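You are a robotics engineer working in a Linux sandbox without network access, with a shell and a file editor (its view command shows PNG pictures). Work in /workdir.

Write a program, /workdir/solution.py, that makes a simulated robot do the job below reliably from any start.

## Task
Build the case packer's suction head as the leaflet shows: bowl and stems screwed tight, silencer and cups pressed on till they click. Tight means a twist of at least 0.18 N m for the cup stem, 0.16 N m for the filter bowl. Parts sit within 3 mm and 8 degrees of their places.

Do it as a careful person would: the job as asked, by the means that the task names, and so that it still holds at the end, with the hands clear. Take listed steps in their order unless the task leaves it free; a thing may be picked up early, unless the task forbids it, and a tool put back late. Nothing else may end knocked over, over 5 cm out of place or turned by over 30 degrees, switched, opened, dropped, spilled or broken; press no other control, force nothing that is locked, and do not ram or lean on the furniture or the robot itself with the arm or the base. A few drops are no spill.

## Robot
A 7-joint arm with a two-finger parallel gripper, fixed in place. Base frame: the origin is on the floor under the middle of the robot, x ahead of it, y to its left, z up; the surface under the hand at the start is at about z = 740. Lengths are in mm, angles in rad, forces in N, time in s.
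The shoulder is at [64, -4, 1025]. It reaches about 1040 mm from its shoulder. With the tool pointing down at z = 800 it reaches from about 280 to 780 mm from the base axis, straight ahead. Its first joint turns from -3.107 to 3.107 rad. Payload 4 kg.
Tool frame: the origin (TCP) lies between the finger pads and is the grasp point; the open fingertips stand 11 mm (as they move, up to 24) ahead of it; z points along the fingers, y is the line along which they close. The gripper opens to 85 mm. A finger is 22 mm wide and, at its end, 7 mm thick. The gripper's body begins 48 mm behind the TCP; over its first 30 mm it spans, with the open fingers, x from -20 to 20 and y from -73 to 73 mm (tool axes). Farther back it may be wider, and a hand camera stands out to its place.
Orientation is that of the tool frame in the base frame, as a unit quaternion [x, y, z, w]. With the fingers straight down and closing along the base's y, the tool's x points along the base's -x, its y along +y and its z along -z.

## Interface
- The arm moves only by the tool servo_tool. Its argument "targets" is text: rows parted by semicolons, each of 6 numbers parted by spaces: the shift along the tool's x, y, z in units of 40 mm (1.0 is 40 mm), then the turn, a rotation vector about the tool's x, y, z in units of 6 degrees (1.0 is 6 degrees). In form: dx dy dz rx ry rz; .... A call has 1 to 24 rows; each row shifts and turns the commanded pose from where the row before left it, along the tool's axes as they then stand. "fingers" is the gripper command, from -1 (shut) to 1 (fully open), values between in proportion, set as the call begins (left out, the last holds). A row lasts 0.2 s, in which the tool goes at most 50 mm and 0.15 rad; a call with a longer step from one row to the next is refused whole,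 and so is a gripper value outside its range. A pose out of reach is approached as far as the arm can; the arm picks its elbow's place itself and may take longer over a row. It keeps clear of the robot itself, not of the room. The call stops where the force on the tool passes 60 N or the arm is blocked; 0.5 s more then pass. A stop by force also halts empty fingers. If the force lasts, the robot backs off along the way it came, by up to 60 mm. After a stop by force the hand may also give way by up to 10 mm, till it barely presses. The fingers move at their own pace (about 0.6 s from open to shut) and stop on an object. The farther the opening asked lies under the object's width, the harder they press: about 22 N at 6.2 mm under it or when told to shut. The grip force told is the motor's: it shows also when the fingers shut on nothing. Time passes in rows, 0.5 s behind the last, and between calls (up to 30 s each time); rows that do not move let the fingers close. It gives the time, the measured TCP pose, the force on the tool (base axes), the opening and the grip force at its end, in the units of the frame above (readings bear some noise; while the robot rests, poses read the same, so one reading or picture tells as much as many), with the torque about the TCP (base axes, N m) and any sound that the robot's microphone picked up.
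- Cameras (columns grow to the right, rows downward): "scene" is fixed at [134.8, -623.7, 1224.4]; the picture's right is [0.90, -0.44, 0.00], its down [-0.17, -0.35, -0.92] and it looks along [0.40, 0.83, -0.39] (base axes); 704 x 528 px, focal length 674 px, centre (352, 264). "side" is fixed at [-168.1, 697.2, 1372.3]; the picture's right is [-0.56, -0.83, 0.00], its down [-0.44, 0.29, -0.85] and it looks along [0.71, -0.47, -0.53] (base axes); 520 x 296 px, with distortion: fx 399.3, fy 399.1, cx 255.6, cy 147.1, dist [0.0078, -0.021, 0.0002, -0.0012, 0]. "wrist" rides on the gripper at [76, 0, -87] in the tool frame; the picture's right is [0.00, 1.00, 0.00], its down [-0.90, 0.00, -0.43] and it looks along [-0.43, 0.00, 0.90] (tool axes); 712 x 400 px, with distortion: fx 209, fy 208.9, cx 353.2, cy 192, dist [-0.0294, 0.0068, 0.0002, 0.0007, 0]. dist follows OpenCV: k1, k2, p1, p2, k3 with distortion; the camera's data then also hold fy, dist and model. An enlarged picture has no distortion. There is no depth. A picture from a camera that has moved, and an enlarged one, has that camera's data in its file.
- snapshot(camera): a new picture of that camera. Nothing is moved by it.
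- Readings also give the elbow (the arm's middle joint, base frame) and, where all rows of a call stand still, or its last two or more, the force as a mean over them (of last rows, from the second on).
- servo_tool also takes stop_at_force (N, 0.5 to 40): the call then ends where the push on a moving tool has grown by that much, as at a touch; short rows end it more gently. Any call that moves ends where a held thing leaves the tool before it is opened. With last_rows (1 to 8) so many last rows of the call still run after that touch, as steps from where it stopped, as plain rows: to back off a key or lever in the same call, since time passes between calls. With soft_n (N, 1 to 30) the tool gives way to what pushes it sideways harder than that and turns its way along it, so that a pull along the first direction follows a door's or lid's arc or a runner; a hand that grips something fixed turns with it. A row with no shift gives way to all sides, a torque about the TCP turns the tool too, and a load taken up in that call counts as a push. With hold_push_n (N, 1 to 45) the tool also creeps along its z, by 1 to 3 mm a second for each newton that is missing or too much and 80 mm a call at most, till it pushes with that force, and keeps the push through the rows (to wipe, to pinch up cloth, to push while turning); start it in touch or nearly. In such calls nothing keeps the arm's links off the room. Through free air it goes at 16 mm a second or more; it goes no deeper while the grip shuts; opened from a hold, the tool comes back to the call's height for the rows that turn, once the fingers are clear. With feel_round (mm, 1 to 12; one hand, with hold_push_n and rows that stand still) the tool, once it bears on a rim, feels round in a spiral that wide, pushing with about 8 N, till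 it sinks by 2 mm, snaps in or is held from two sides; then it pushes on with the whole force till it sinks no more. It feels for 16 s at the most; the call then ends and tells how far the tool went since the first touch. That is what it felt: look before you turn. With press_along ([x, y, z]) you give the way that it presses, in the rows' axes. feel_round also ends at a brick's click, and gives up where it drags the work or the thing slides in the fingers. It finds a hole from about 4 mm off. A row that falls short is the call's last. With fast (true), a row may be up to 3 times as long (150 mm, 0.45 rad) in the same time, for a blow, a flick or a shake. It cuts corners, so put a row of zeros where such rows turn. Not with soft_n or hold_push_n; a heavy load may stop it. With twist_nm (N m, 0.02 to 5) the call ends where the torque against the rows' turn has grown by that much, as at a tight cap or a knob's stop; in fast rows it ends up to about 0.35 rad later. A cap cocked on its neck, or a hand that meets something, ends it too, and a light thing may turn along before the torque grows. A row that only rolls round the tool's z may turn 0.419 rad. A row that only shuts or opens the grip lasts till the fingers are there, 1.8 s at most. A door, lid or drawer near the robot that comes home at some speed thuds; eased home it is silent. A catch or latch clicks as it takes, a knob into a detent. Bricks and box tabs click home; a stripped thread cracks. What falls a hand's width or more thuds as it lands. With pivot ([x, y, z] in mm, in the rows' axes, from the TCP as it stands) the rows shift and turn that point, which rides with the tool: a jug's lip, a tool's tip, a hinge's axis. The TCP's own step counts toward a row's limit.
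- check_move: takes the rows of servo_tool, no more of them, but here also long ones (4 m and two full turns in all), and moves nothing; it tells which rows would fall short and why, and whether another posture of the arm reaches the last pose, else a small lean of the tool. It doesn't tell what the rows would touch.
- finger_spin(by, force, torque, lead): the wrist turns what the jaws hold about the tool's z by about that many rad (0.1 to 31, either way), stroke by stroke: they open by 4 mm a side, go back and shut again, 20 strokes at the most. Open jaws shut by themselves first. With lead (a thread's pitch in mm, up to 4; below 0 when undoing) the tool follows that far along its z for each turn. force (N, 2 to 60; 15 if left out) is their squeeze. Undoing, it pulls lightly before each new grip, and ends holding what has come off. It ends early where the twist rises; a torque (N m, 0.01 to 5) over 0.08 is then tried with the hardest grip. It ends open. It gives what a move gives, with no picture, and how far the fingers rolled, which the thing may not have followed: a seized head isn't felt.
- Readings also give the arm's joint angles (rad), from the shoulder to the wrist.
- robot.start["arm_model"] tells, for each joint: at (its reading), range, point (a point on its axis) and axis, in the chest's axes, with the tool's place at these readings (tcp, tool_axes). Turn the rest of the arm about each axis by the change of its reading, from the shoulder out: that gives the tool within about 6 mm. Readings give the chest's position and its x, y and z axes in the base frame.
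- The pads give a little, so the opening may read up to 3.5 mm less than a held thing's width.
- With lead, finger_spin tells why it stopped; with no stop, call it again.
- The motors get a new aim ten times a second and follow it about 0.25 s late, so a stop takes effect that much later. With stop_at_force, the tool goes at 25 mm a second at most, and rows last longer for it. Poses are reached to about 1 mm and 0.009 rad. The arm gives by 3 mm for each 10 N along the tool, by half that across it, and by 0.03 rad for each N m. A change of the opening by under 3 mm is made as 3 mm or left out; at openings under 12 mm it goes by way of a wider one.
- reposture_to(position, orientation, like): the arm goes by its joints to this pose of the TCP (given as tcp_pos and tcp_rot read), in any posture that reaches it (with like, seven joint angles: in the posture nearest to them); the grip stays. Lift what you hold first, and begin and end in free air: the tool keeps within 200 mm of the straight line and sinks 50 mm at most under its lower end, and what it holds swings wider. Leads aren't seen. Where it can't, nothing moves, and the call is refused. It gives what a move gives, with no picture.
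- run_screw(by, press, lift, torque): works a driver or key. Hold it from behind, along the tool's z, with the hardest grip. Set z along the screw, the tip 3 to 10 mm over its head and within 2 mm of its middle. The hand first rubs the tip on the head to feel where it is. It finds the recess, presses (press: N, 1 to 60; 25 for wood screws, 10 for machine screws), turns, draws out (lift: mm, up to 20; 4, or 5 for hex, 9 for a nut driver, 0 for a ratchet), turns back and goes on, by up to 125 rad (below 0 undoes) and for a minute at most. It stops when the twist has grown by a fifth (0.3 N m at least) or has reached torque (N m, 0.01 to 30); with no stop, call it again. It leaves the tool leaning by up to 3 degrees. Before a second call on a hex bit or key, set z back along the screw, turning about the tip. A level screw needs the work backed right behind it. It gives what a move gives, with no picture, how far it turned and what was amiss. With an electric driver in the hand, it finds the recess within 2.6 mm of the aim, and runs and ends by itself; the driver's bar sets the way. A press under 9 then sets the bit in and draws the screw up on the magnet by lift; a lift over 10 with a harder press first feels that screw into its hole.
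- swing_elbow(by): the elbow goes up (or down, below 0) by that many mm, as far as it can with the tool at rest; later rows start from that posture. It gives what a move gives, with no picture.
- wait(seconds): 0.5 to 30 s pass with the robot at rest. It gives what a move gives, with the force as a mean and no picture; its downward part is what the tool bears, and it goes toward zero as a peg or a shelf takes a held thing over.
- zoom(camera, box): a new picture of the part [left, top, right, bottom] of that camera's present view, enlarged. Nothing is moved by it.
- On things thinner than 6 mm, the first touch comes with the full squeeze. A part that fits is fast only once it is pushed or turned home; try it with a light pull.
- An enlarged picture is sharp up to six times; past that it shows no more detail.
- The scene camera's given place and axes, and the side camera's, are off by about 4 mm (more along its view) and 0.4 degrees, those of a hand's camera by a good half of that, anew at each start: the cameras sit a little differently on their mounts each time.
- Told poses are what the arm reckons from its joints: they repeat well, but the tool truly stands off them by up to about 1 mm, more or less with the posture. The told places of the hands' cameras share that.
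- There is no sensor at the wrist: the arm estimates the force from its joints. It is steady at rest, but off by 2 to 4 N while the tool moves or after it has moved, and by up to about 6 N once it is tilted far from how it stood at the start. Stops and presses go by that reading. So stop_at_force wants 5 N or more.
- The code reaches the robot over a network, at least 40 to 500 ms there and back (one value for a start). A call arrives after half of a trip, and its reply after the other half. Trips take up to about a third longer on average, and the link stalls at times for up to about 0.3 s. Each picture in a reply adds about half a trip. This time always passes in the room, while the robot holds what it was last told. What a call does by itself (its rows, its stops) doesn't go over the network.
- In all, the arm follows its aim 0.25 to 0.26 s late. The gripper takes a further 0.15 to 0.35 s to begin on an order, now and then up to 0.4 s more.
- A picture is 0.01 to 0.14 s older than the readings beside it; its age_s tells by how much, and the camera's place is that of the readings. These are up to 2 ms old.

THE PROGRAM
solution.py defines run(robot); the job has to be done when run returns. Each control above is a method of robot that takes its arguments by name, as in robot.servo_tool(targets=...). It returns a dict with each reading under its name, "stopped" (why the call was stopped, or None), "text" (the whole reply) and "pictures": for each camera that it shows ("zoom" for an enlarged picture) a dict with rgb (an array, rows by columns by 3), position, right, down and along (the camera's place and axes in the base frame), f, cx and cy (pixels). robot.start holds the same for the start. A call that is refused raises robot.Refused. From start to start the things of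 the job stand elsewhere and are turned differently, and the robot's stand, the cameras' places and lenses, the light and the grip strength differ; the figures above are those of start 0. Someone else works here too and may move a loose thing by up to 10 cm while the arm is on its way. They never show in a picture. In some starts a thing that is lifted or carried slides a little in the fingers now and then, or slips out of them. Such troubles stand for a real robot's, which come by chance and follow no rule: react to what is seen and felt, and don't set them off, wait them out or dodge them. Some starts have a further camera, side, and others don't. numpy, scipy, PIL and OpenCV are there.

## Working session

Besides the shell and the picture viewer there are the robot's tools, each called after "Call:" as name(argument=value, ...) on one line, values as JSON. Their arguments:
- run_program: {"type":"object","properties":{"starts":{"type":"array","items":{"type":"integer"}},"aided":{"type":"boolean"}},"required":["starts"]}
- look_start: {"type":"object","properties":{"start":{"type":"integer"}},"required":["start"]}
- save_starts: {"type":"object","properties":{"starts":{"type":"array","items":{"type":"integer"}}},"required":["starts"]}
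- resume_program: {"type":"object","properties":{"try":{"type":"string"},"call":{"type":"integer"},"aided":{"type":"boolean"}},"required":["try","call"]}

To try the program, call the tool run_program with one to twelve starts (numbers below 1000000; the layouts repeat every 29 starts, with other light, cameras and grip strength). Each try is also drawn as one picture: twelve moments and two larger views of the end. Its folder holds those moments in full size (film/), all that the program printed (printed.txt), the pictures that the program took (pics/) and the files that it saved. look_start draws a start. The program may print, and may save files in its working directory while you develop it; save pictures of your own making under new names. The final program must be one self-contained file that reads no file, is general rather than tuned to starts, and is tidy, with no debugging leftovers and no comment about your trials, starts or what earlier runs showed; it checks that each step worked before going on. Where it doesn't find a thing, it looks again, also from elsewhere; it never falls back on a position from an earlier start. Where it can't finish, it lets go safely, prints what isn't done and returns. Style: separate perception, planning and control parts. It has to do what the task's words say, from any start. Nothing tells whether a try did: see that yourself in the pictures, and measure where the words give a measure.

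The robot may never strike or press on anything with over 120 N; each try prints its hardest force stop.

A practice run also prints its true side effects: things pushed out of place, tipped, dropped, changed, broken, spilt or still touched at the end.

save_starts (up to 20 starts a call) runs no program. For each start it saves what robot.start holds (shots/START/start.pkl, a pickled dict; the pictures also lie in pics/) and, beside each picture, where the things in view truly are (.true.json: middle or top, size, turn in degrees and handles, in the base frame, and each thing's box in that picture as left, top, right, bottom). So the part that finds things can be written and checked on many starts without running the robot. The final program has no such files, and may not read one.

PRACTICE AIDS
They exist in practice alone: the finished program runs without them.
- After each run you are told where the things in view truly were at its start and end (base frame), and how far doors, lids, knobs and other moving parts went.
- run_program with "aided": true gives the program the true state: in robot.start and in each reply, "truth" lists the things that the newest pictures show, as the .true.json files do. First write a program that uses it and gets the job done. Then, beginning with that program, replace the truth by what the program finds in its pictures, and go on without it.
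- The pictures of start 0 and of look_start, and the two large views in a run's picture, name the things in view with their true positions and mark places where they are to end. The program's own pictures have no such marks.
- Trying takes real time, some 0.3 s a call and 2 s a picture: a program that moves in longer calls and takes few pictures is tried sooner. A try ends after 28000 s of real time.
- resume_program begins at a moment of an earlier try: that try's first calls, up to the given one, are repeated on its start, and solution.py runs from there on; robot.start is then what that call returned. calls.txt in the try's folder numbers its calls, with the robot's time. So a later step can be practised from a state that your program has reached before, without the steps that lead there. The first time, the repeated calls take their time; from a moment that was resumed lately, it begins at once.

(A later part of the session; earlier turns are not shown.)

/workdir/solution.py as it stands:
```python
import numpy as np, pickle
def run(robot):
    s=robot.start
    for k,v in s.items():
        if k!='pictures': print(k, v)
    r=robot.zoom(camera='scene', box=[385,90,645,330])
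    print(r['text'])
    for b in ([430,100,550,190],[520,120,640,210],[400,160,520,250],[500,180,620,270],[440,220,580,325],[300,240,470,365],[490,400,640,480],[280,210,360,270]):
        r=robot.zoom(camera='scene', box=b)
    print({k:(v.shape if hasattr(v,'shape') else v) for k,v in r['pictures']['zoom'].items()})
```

View /tmp/m0.png

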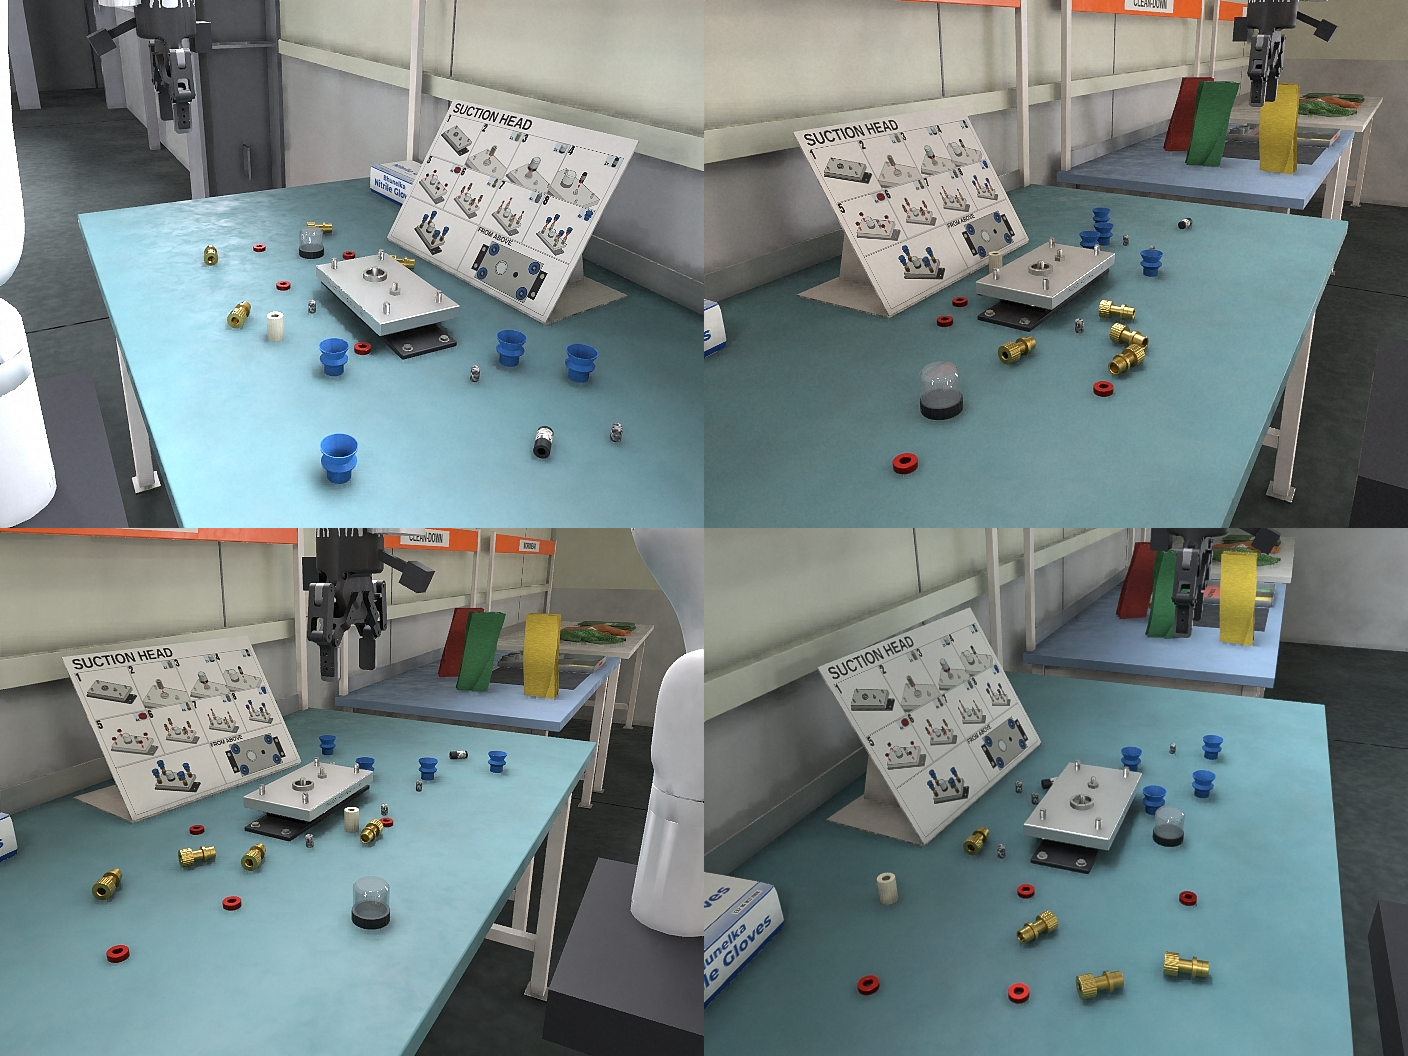

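View /tmp/m1.png

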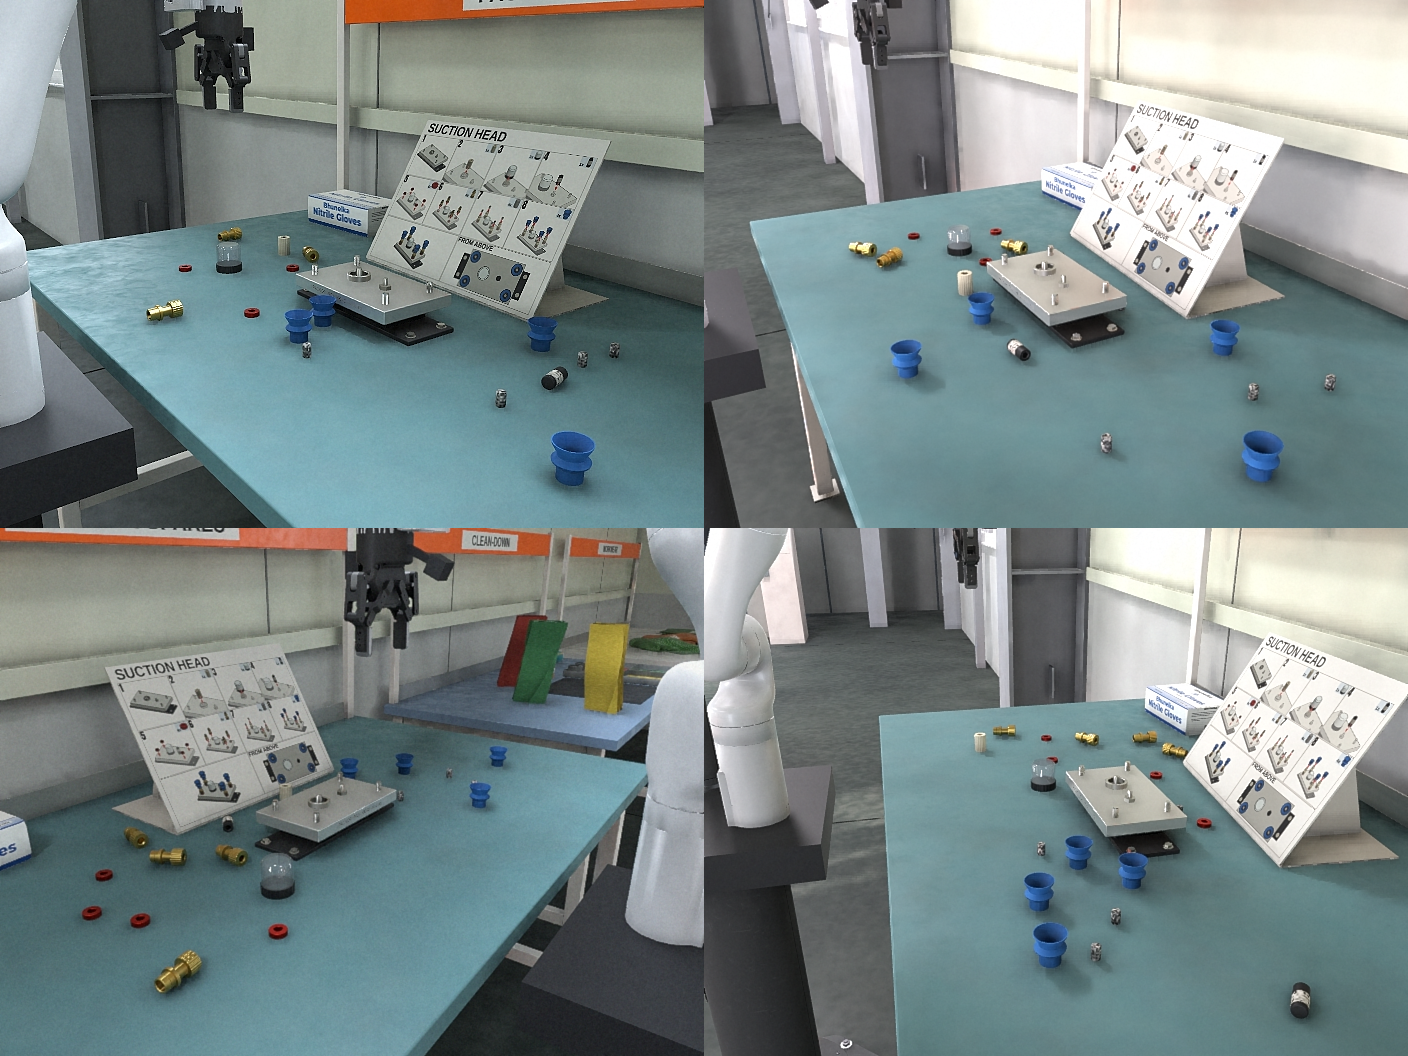

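View /tmp/m2.png

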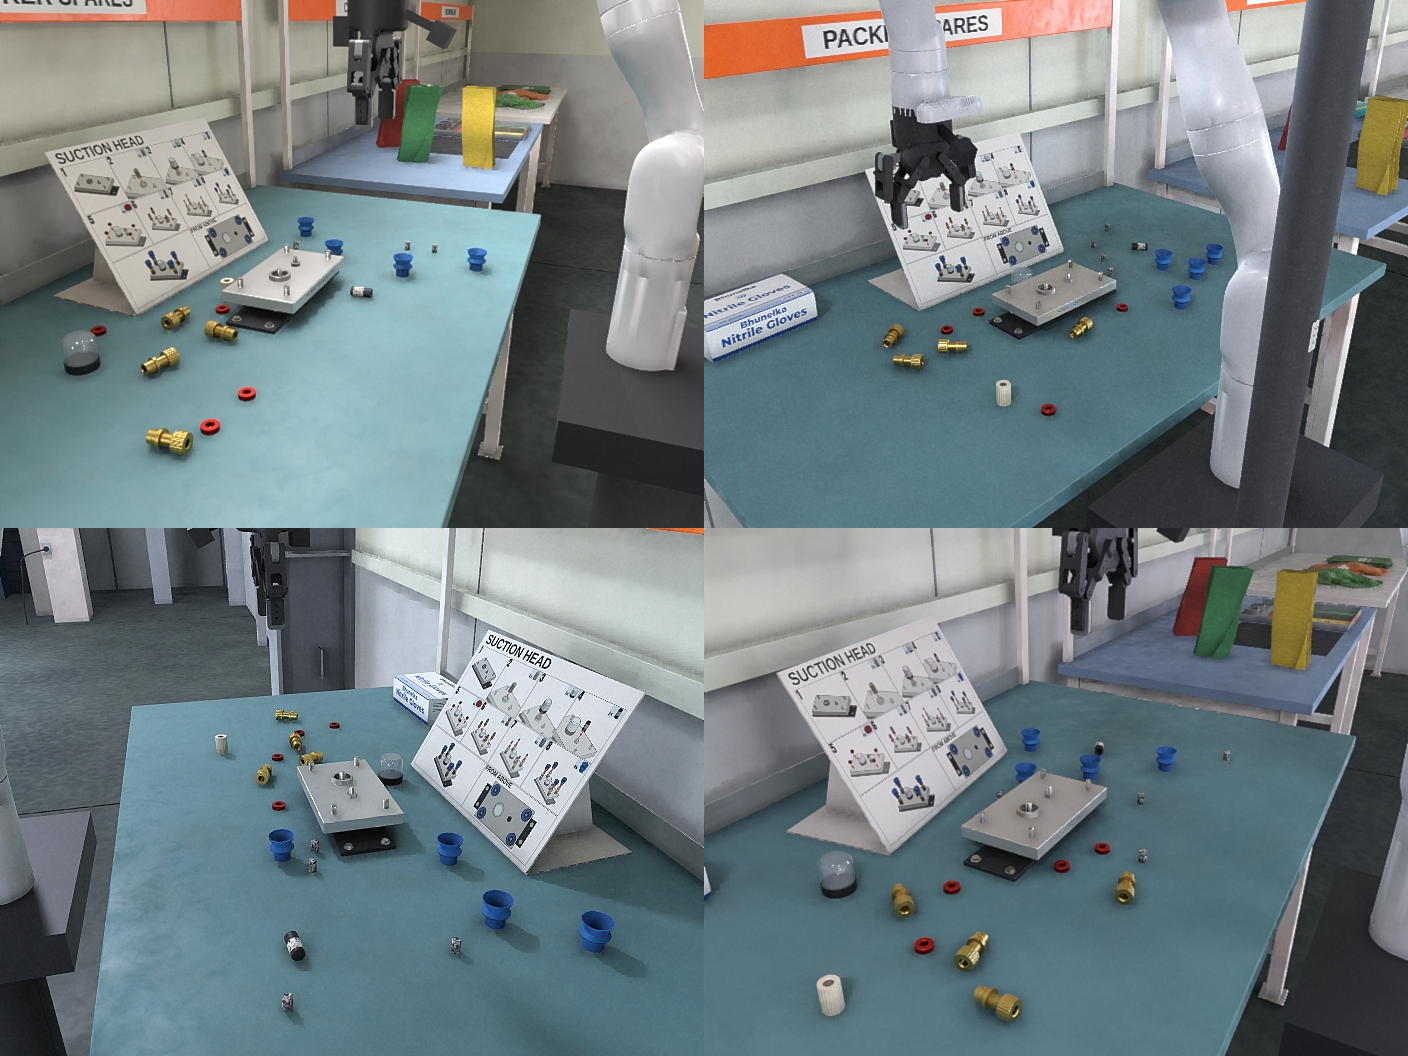

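View /tmp/m3.png

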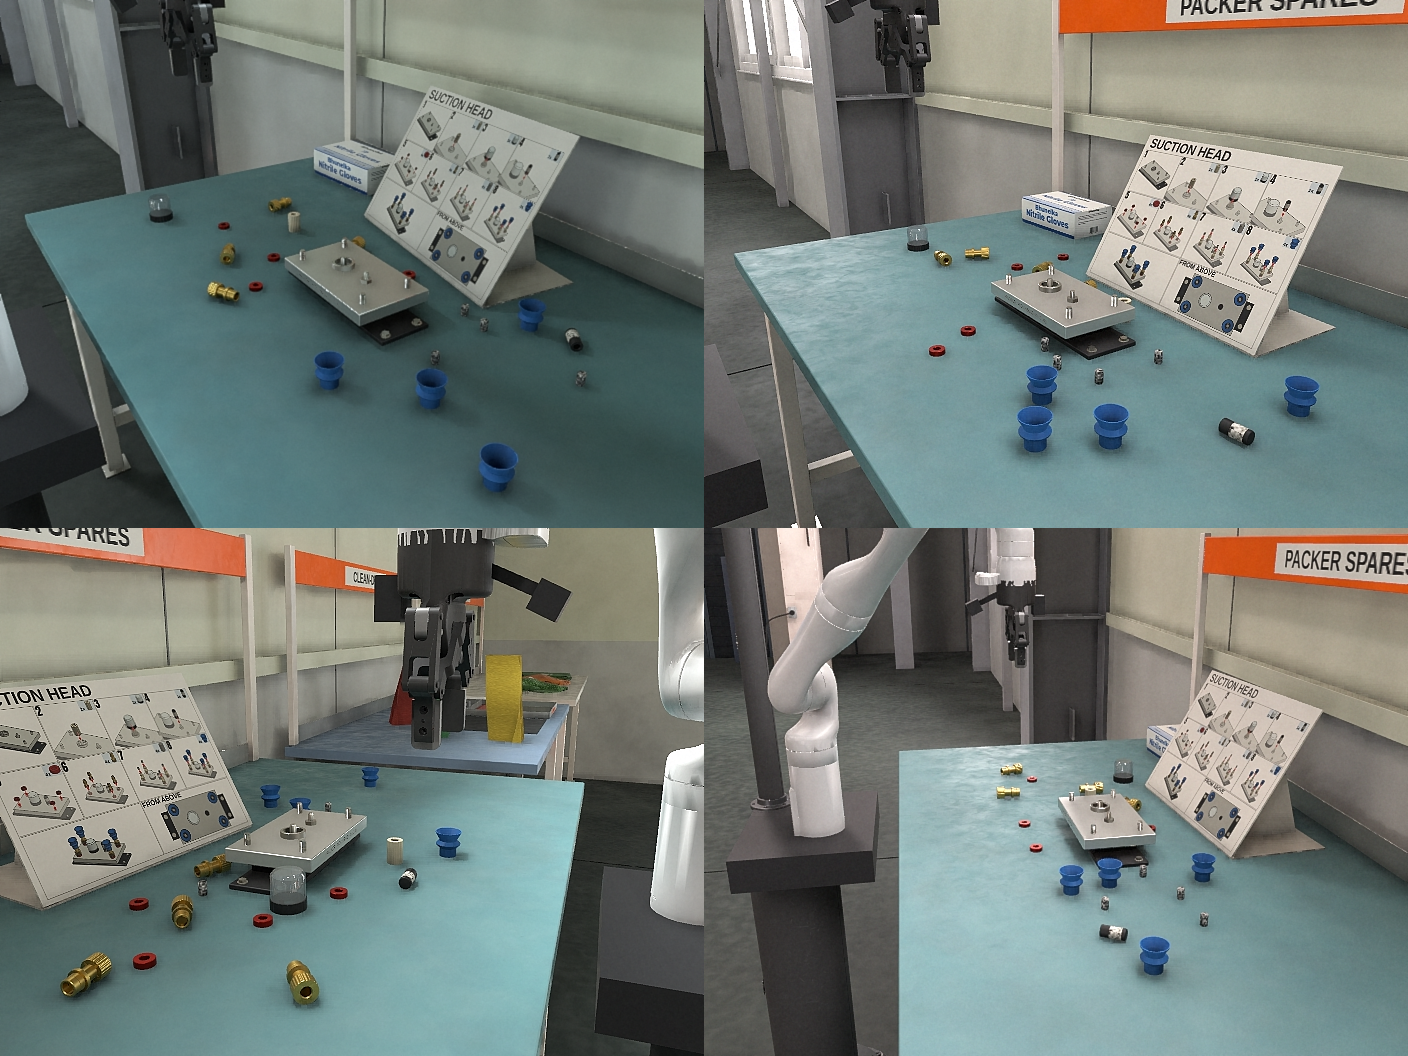

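View /tmp/m4.png

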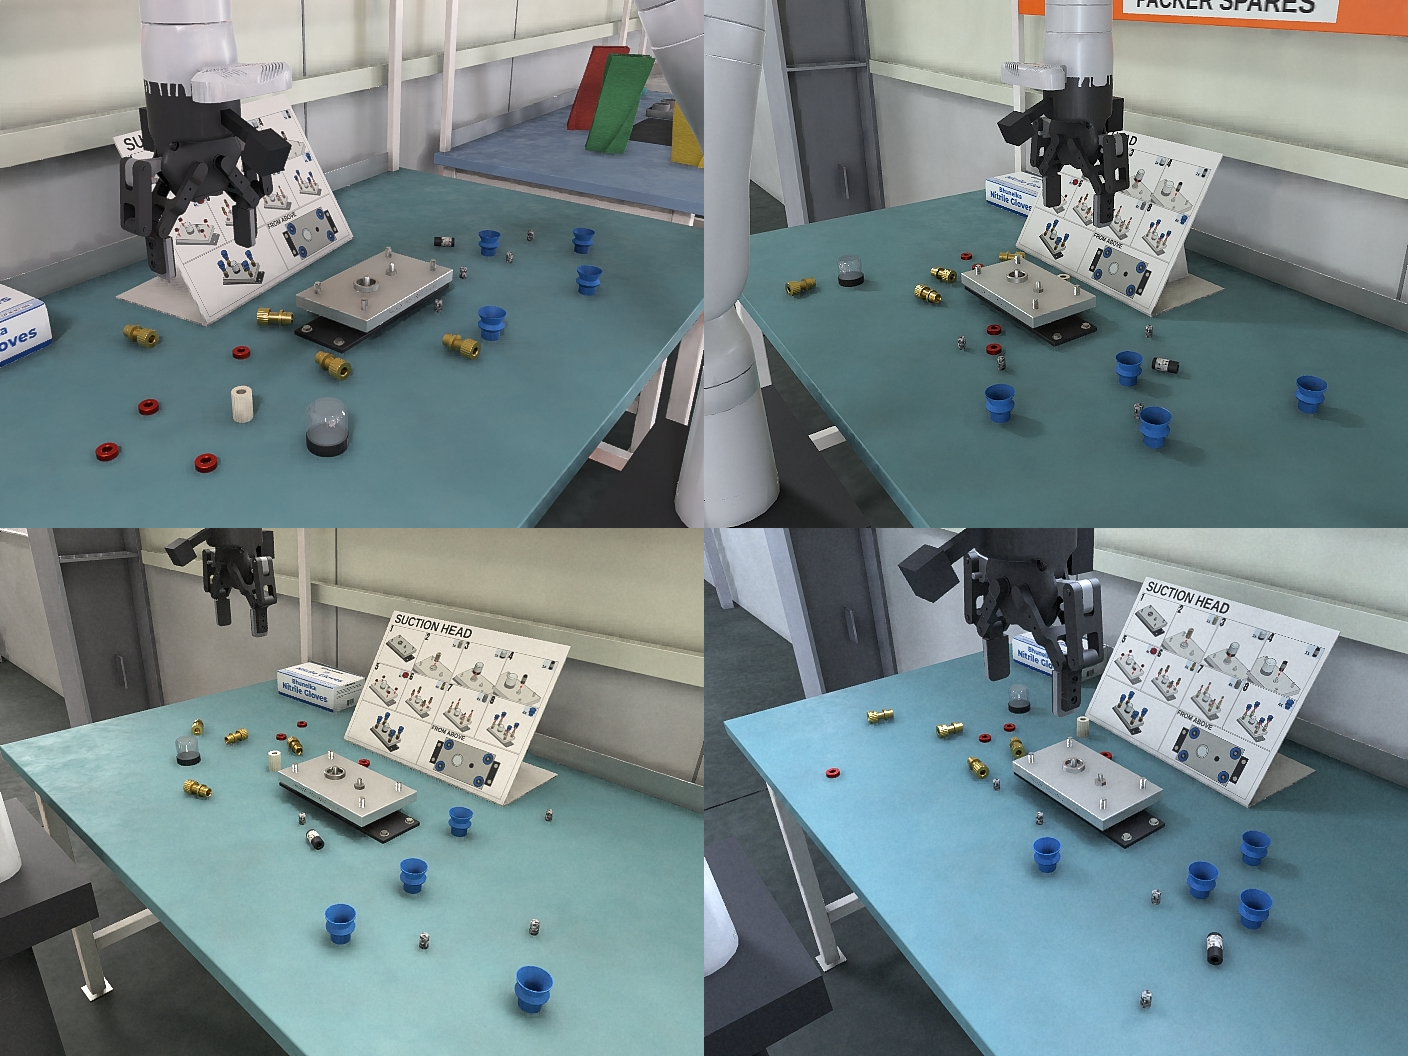

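```bash
mkdir -p /workdir/dev; cd /workdir
cat > dev/base.py <<'E'
import numpy as np, cv2, time, pickle
from scipy.spatial.transform import Rotation as Rot
def rv(v): return Rot.from_rotvec(v).as_matrix()
DOWN=np.diag([-1.,1,-1])
def tool(yaw=0,tilt=0):
    return rv([0,0,yaw])@rv([0,-tilt,0])@DOWN
class A:
    def __init__(s,robot):
        s.r=robot; s.last=robot.start; s.log=[]
    def take(s,r,show=False):
        if 'tcp_pos' in r: s.last=r
        if show: print('  >',r['text'].replace('\n',' | '))
        return r
    @property
    def p(s): return np.array(s.last['tcp_pos'],float)
    @property
    def R(s): return Rot.from_quat(s.last['tcp_rot']).as_matrix()
    def rows(s,p,R,step=45,astep=0.14,p0=None,R0=None):
        p0=s.p if p0 is None else p0; R0=s.R if R0 is None else R0
        w=Rot.from_matrix(R0.T@R).as_rotvec(); d=np.asarray(p)-p0
        n=max(1,int(np.ceil(max(np.linalg.norm(d)/step,np.linalg.norm(w)/astep))))
        return [np.r_[(R0@rv(w*i/n)).T@d/n/40,w/n/np.radians(6)] for i in range(n)]
    def servo(s,rows,show=False,**k):
        t=time.time()
        r=s.r.servo_tool(targets='; '.join(' '.join('%.5f'%x for x in r) for r in rows),**k)
        return s.take(r,show)
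    def go(s,p,R=None,step=45,show=False,**k):
        R=s.R if R is None else R
        rows=s.rows(p,R,step)
        for i in range(0,len(rows),24): r=s.servo(rows[i:i+24],show,**k)
        return r
    def grip(s,w,show=False): return s.servo([np.zeros(6)],show,fingers=float(np.clip(w/42.5-1,-1,1)))
    def snap(s,c='wrist'):
        r=s.r.snapshot(camera=c); s.pic=r['pictures'][c]; return s.pic
    def zoomat(s,c,pic,P,half):
        u,v=proj(pic,P); H,W=pic['rgb'].shape[:2]
        hx=half; hy=half*H/W
        u=np.clip(u,hx,W-hx); v=np.clip(v,hy,H-hy)
        r=s.r.zoom(camera=c,box=[int(u-hx),int(v-hy),int(u+hx),int(v+hy)])
        return r['pictures']['zoom']
def proj(pic,P):
    d=np.asarray(P,float)-pic['position']
    x=d@np.array(pic['right'])/(d@np.array(pic['along'])); y=d@np.array(pic['down'])/(d@np.array(pic['along']))
    if 'dist' in pic:
        k1,k2,p1,p2,k3=pic['dist']; r2=x*x+y*y; g=1+k1*r2+k2*r2*r2+k3*r2**3
        x,y=x*g+2*p1*x*y+p2*(r2+2*x*x),y*g+p1*(r2+2*y*y)+2*p2*x*y
    return np.stack([pic['f']*x+pic['cx'],pic.get('fy',pic['f'])*y+pic['cy']],-1)
def back(pic,uv,z):
    uv=np.atleast_2d(np.asarray(uv,float))
    K=np.array([[pic['f'],0,pic['cx']],[0,pic.get('fy',pic['f']),pic['cy']],[0,0,1]])
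    n=cv2.undistortPoints(uv[:,None],K,np.array(pic.get('dist',[0]*5),float))[:,0]
    d=n[:,:1]*np.array(pic['right'])+n[:,1:]*np.array(pic['down'])+np.array(pic['along'])
    return np.squeeze(np.array(pic['position'])+d*((z-pic['position'][2])/d[:,2:]))
E
cat > dev/e1.py <<'E'
def run(robot):
    a=A(robot)
    t=time.time()
    r=a.go([560,200,950],tool(),show=True); print(list(r),list(r['pictures']),time.time()-t)
    pic=a.snap(); print(time.time()-t)
    r=robot.zoom(camera='wrist',box=[178,50,534,250]); print(r['text'],{k:(v.shape if k=='rgb' else v) for k,v in r['pictures']['zoom'].items()},time.time()-t)
    r=robot.zoom(camera='wrist',box=[300,100,400,200]); print(r['text'],{k:(v.shape if k=='rgb' else v) for k,v in r['pictures']['zoom'].items()})
    r=robot.check_move(targets='-10 0 0 0 0 0; 0 0 0 0 0 30'); print(r)
    for P in ([385,266,752],[416,195,758],[495,246,749],[485,349,744],[454,76,759]):
        a.go([a.p[0],a.p[1],880]); a.go([P[0]-10,P[1],880],tool()); r=a.go([P[0]-10,P[1],820],tool(),show=True)
        pic=a.snap(); a.zoomat('wrist',pic,P,60)
    sc=robot.start['pictures']['scene']
    for P in ([385,266,752],[416,195,758],[495,246,749],[375,-112,759],back(sc,[543,443],750),back(sc,[311,243],765),[704,335,752]):
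        print(P); a.zoomat('scene',sc,P,58)
E
cat dev/base.py dev/e1.py > solution.py
```

```text
(no output)
```

Call:
run_program(starts=[0])

```text
start 0: the program ran to its end; ended at 28 s after 37 calls; force stops 0; side effects: none; picture: runs/003_start0/film.png
truly, at the start (base frame, mm): spacer ring middle [504.0, 530.0, 744.0], turned 94.0 degrees; dust strainer middle [684.0, -193.0, 749.0], turned 37.0 degrees; spacer ring middle [644.0, 424.0, 744.0], turned -30.0 degrees; dust strainer middle [495.0, 246.0, 749.0], turned 87.0 degrees; spacer ring middle [485.0, 349.0, 744.0], turned 152.0 degrees; dust strainer middle [611.0, -22.0, 749.0], turned 66.0 degrees; spacer ring middle [512.0, 106.0, 744.0], turned 154.0 degrees; filter element middle [416.0, 195.0, 758.0], turned 39.0 degrees; cup stem middle [704.0, 335.0, 752.0], turned 56.0 degrees; suction cup middle [375.0, -112.0, 759.0], turned 160.0 degrees; cup stem middle [644.0, 561.0, 752.0], turned 69.0 degrees; suction cup middle [680.0, -5.0, 759.0], turned 104.0 degrees; cup stem middle [385.0, 266.0, 752.0], turned 145.0 degrees; suction cup middle [454.0, 76.0, 759.0], turned 177.0 degrees; cup stem middle [407.0, 518.0, 752.0], turned 166.0 degrees; suction cup middle [739.0, -75.0, 759.0], turned -21.0 degrees
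truly, at the end (base frame, mm): spacer ring middle [504.0, 530.0, 744.0], turned 94.0 degrees; dust strainer middle [684.0, -193.0, 749.0], turned 37.0 degrees; spacer ring middle [644.0, 424.0, 744.0], turned -30.0 degrees; dust strainer middle [495.0, 246.0, 749.0], turned 87.0 degrees; spacer ring middle [485.0, 349.0, 744.0], turned 152.0 degrees; dust strainer middle [611.0, -22.0, 749.0], turned 66.0 degrees; spacer ring middle [512.0, 106.0, 744.0], turned 154.0 degrees; filter element middle [416.0, 195.0, 758.0], turned 39.0 degrees; cup stem middle [704.0, 335.0, 752.0], turned 56.0 degrees; suction cup middle [375.0, -112.0, 759.0], turned 160.0 degrees; cup stem middle [644.0, 561.0, 752.0], turned 69.0 degrees; suction cup middle [680.0, -5.0, 759.0], turned 104.0 degrees; cup stem middle [385.0, 266.0, 752.0], turned 145.0 degrees; suction cup middle [454.0, 76.0, 759.0], turned 177.0 degrees; cup stem middle [407.0, 518.0, 752.0], turned 166.0 degrees; suction cup middle [739.0, -75.0, 759.0], turned -21.0 degrees
st pose from here)', 'pictures': {}}
  > clock: 8.2 | tcp_pos: [375.1, 267.0, 820.3] | tcp_rot: [0.004, 1.0, -0.001, -0.002] | contact_force: [-1.0, -0.7, 0.3] | wrist_torque: [0.06, -0.04, -0.1] | grip_width: 85.2 | grasp_force: 0.2 | joint angles: [0.682, 0.564, -0.024, 1.932, 0.023, 0.651, 2.414] | elbow: [238.0, 137.1, 1381.0] | joints allow a turn about the tool's z of: [6.283, -1.745] | chest position: [0.1, -0.2, 1024.6] | chest axes: [[1.0, 0.0, 0.0], [0.0, 1.0, 0.0], [0.0, 0.0, 1.0]]
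  > clock: 11.9 | tcp_pos: [406.1, 195.1, 819.5] | tcp_rot: [-0.001, 1.0, 0.0, -0.001] | contact_force: [-1.8, 0.1, -0.4] | wrist_torque: [0.04, -0.15, -0.01] | grip_width: 85.2 | grasp_force: 0.1 | joint angles: [0.515, 0.539, 0.005, 1.988, -0.005, 0.616, 2.639] | elbow: [251.0, 102.0, 1386.0] | joints allow a turn about the tool's z of: [6.283, -1.571] | chest position: [0.1, -0.2, 1024.6] | chest axes: [[1.0, 0.0, 0.0], [0.0, 1.0, 0.0], [0.0, 0.0, 1.0]]
  > clock: 16.6 | tcp_pos: [484.9, 245.9, 819.4] | tcp_rot: [-0.001, 1.0, -0.001, -0.002] | contact_force: [-0.2, 0.2, -1.9] | wrist_torque: [0.16, -0.05, -0.16] | grip_width: 85.2 | grasp_force: 0.1 | joint angles: [0.518, 0.691, -0.005, 1.656, 0.005, 0.799, 2.618] | elbow: [296.2, 127.8, 1349.2] | joints allow a turn about the tool's z of: [6.283, -1.222] | chest position: [0.1, -0.2, 1024.6] | chest axes: [[1.0, 0.0, 0.0], [0.0, 1.0, 0.0], [0.0, 0.0, 1.0]]
  > clock: 21.1 | tcp_pos: [475.2, 347.6, 819.5] | tcp_rot: [0.004, 1.0, 0.003, 0.001] | contact_force: [0.2, 0.7, -0.9] | wrist_torque: [-0.11, 0.04, 0.11] | grip_width: 85.2 | grasp_force: 0.1 | joint angles: [0.693, 0.775, 0.0, 1.47, -0.005, 0.892, 2.445] | elbow: [290.0, 184.1, 1324.9] | joints allow a turn about the tool's z of: [6.283, -1.396] | chest position: [0.1, -0.2, 1024.6] | chest axes: [[1.0, 0.0, 0.0], [0.0, 1.0, 0.0], [0.0, 0.0, 1.0]]
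  > clock: 25.8 | tcp_pos: [443.9, 77.0, 819.0] | tcp_rot: [-0.002, 1.0, 0.0, -0.001] | contact_force: [0.2, 0.6, -0.2] | wrist_torque: [-0.15, 0.02, -0.19] | grip_width: 85.2 | grasp_force: 0.2 | joint angles: [0.072, 0.543, -0.169, 2.0, 0.152, 0.613, 2.803] | elbow: [276.0, 9.9, 1386.0] | joints allow a turn about the tool's z of: [6.283, -1.222] | chest position: [0.1, -0.2, 1024.6] | chest axes: [[1.0, 0.0, 0.0], [0.0, 1.0, 0.0], [0.0, 0.0, 1.0]]
[385, 266, 752]
[416, 195, 758]
[495, 246, 749]
[375, -112, 759]
[ 589.05800039 -172.59620766  750.        ]
[578.40936292 460.45199471 765.        ]
[704, 335, 752]
```

```bash
cd /workdir; d=$(ls -d runs/* | tail -1); cat $d/printed.txt | cut -c1-700 | head -30; ls $d/pics | grep png | tr '\n' ' '; cat $d/calls.txt | tr '\n' ';'
```

```text
  > clock: 2.8 | tcp_pos: [559.7, 199.6, 949.4] | tcp_rot: [-0.001, 1.0, 0.0, 0.0] | contact_force: [0.2, 0.4, -0.6] | wrist_torque: [-0.1, 0.07, 0.03] | grip_width: 85.2 | grasp_force: 0.0 | joint angles: [0.379, 0.616, 0.002, 1.309, -0.002, 1.216, 2.766] | elbow: [287.8, 84.9, 1367.8] | joints allow a turn about the tool's z of: [6.283, -0.873] | chest position: [0.1, -0.2, 1024.6] | chest axes: [[1.0, 0.0, 0.0], [0.0, 1.0, 0.0], [0.0, 0.0, 1.0]]
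['stopped', 'text', 'clock', 'tcp_pos', 'tcp_rot', 'contact_force', 'wrist_torque', 'grip_width', 'grasp_force', 'joint angles', 'elbow', "joints allow a turn about the tool's z of", 'chest position', 'chest axes', 'pictures'] [] 1.8021249771118164
3.339747190475464
1.94 times; it has an f, cx and cy of its own {'position': array([ 483.4,  200.4, 1035.6]), 'right': array([-0.e+00,  1.e+00, -5.e-04]), 'down': array([9.023e-01, 2.000e-04, 4.311e-01]), 'along': array([ 4.311e-01, -4.000e-04, -9.023e-01]), 'f': 404.7, 'cx': 351.0, 'cy': 282.9, 'age_s': 0.034, 'rgb': (398, 712, 3)} 4.492263555526733
3.94 times; it has an f, cx and cy of its own {'position': array([ 483.4,  200.4, 1035.6]), 'right': array([-0.e+00,  1.e+00, -4.e-04]), 'down': array([9.023e-01, 3.000e-04, 4.312e-01]), 'along': array([ 4.312e-01, -4.000e-04, -9.023e-01]), 'f': 824.4, 'cx': 369.0, 'cy': 366.0, 'age_s': 0.045, 'rgb': (398, 712, 3)}
{'stopped': None, 'text': 'would fall short: row 1, 2 (row 1: joint 4 at its end (1 is at the shoulder); short by 231.0 mm and 0.0 rad; no clear posture reaches the last pose from here)', 'would fall short': 'row 1, 2 (row 1: joint 4 at its end (1 is at the shoulder); short by 231.0 mm and 0.0 rad; no clear posture reaches the last pose from here)', 'pictures': {}}
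  > clock: 8.2 | tcp_pos: [375.1, 267.0, 820.3] | tcp_rot: [0.004, 1.0, -0.001, -0.002] | contact_force: [-1.0, -0.7, 0.3] | wrist_torque: [0.06, -0.04, -0.1] | grip_width: 85.2 | grasp_force: 0.2 | joint angles: [0.682, 0.564, -0.024, 1.932, 0.023, 0.651, 2.414] | elbow: [238.0, 137.1, 1381.0] | joints allow a turn about the tool's z of: [6.283, -1.745] | chest position: [0.1, -0.2, 1024.6] | chest axes: [[1.0, 0.0, 0.0], [0.0, 1.0, 0.0], [0.0, 0.0, 1.0]]
  > clock: 11.9 | tcp_pos: [406.1, 195.1, 819.5] | tcp_rot: [-0.001, 1.0, 0.0, -0.001] | contact_force: [-1.8, 0.1, -0.4] | wrist_torque: [0.04, -0.15, -0.01] | grip_width: 85.2 | grasp_force: 0.1 | joint angles: [0.515, 0.539, 0.005, 1.988, -0.005, 0.616, 2.639] | elbow: [251.0, 102.0, 1386.0] | joints allow a turn about the tool's z of: [6.283, -1.571] | chest position: [0.1, -0.2, 1024.6] | chest axes: [[1.0, 0.0, 0.0], [0.0, 1.0, 0.0], [0.0, 0.0, 1.0]]
  > clock: 16.6 | tcp_pos: [484.9, 245.9, 819.4] | tcp_rot: [-0.001, 1.0, -0.001, -0.002] | contact_force: [-0.2, 0.2, -1.9] | wrist_torque: [0.16, -0.05, -0.16] | grip_width: 85.2 | grasp_force: 0.1 | joint angles: [0.518, 0.691, -0.005, 1.656, 0.005, 0.799, 2.618] | elbow: [296.2, 127.8, 1349.2] | joints allow a turn about the tool's z of: [6.283, -1.222] | chest position: [0.1, -0.2, 1024.6] | chest axes: [[1.0, 0.0, 0.0], [0.0, 1.0, 0.0], [0.0, 0.0, 1.0]]
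  > clock: 21.1 | tcp_pos: [475.2, 347.6, 819.5] | tcp_rot: [0.004, 1.0, 0.003, 0.001] | contact_force: [0.2, 0.7, -0.9] | wrist_torque: [-0.11, 0.04, 0.11] | grip_width: 85.2 | grasp_force: 0.1 | joint angles: [0.693, 0.775, 0.0, 1.47, -0.005, 0.892, 2.445] | elbow: [290.0, 184.1, 1324.9] | joints allow a turn about the tool's z of: [6.283, -1.396] | chest position: [0.1, -0.2, 1024.6] | chest axes: [[1.0, 0.0, 0.0], [0.0, 1.0, 0.0], [0.0, 0.0, 1.0]]
  > clock: 25.8 | tcp_pos: [443.9, 77.0, 819.0] | tcp_rot: [-0.002, 1.0, 0.0, -0.001] | contact_force: [0.2, 0.6, -0.2] | wrist_torque: [-0.15, 0.02, -0.19] | grip_width: 85.2 | grasp_force: 0.2 | joint angles: [0.072, 0.543, -0.169, 2.0, 0.152, 0.613, 2.803] | elbow: [276.0, 9.9, 1386.0] | joints allow a turn about the tool's z of: [6.283, -1.222] | chest position: [0.1, -0.2, 1024.6] | chest axes: [[1.0, 0.0, 0.0], [0.0, 1.0, 0.0], [0.0, 0.0, 1.0]]
[385, 266, 752]
[416, 195, 758]
[495, 246, 749]
[375, -112, 759]
[ 589.05800039 -172.59620766  750.        ]
[578.40936292 460.45199471 765.        ]
[704, 335, 752]
000_scene.png 000_side.png 000_wrist.png 002_wrist.png 003_zoom.png 004_zoom.png 010_wrist.png 011_zoom.png 015_wrist.png 016_zoom.png 021_wrist.png 022_zoom.png 027_wrist.png 028_zoom.png 033_wrist.png 034_zoom.png 035_zoom.png 036_zoom.png 037_zoom.png 038_zoom.png 039_zoom.png 040_zoom.png 041_zoom.png 1 2.8 s servo_tool;2 3.0 s snapshot;3 3.2 s zoom;4 3.4 s zoom;5 3.6 s check_move;6 4.8 s servo_tool;7 7.2 s servo_tool;8 8.2 s servo_tool;9 8.3 s snapshot;10 8.6 s zoom;11 9.7 s servo_tool;12 10.7 s servo_tool;13 11.9 s servo_tool;14 12.0 s snapshot;15 12.3 s zoom;16 13.5 s servo_tool;17 15.5 s servo_tool;18 16.6 s servo_tool;19 16.7 s snapshot;20 16.9 s zoom;21 18.8 s servo_tool;22 20.0 s servo_tool;23 21.1 s servo_tool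;24 21.2 s snapshot;25 21.4 s zoom;26 22.5 s servo_tool;27 24.7 s servo_tool;28 25.8 s servo_tool;29 25.9 s snapshot;30 26.1 s zoom;31 26.3 s zoom;32 26.5 s zoom;33 26.7 s zoom;34 26.9 s zoom;35 27.1 s zoom;36 27.3 s zoom;37 27.6 s zoom;
```

```bash
cd /workdir; cat > dev/mont.py <<'E'
import sys,cv2,numpy as np
# usage: mont.py out cols width files...
out,cols,w=sys.argv[1],int(sys.argv[2]),int(sys.argv[3])
ims=[]
for f in sys.argv[4:]:
    i=cv2.imread(f); i=cv2.resize(i,(w,int(i.shape[0]*w/i.shape[1])),interpolation=cv2.INTER_AREA)
    cv2.putText(i,f.split('/')[-1][:-4],(3,14),0,.5,(0,255,255),1); ims.append(i)
h=max(i.shape[0] for i in ims)
ims=[np.pad(i,((0,h-i.shape[0]),(0,0),(0,0))) for i in ims]
while len(ims)%cols: ims.append(np.zeros_like(ims[0]))
cv2.imwrite(out,np.vstack([np.hstack(ims[i:i+cols]) for i in range(0,len(ims),cols)]))
E
p=runs/003_start0/pics; python3 dev/mont.py /tmp/a.png 2 712 $p/002_wrist.png $p/003_zoom.png $p/010_wrist.png $p/011_zoom.png $p/016_zoom.png $p/022_zoom.png $p/028_zoom.png $p/034_zoom.png;  python3 dev/mont.py /tmp/b.png 3 470 $p/03[5-9]_zoom.png $p/040_zoom.png; cat $p/011_zoom.json $p/004_zoom.json $p/003_zoom.json
```

```text
{"position": [298.6, 268.1, 906.6], "right": [0.0085, 1.0, -0.0033], "down": [0.9035, -0.0063, 0.4286], "along": [0.4285, -0.0065, -0.9036], "f": 1234.5, "cx": 363.4, "cy": 118.6, "age_s": 0.031}{"position": [483.4, 200.4, 1035.6], "right": [-0.0, 1.0, -0.0004], "down": [0.9023, 0.0003, 0.4312], "along": [0.4312, -0.0004, -0.9023], "f": 824.4, "cx": 369.0, "cy": 366.0, "age_s": 0.045}{"position": [483.4, 200.4, 1035.6], "right": [-0.0, 1.0, -0.0005], "down": [0.9023, 0.0002, 0.4311], "along": [0.4311, -0.0004, -0.9023], "f": 404.7, "cx": 351.0, "cy": 282.9, "age_s": 0.034}
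```

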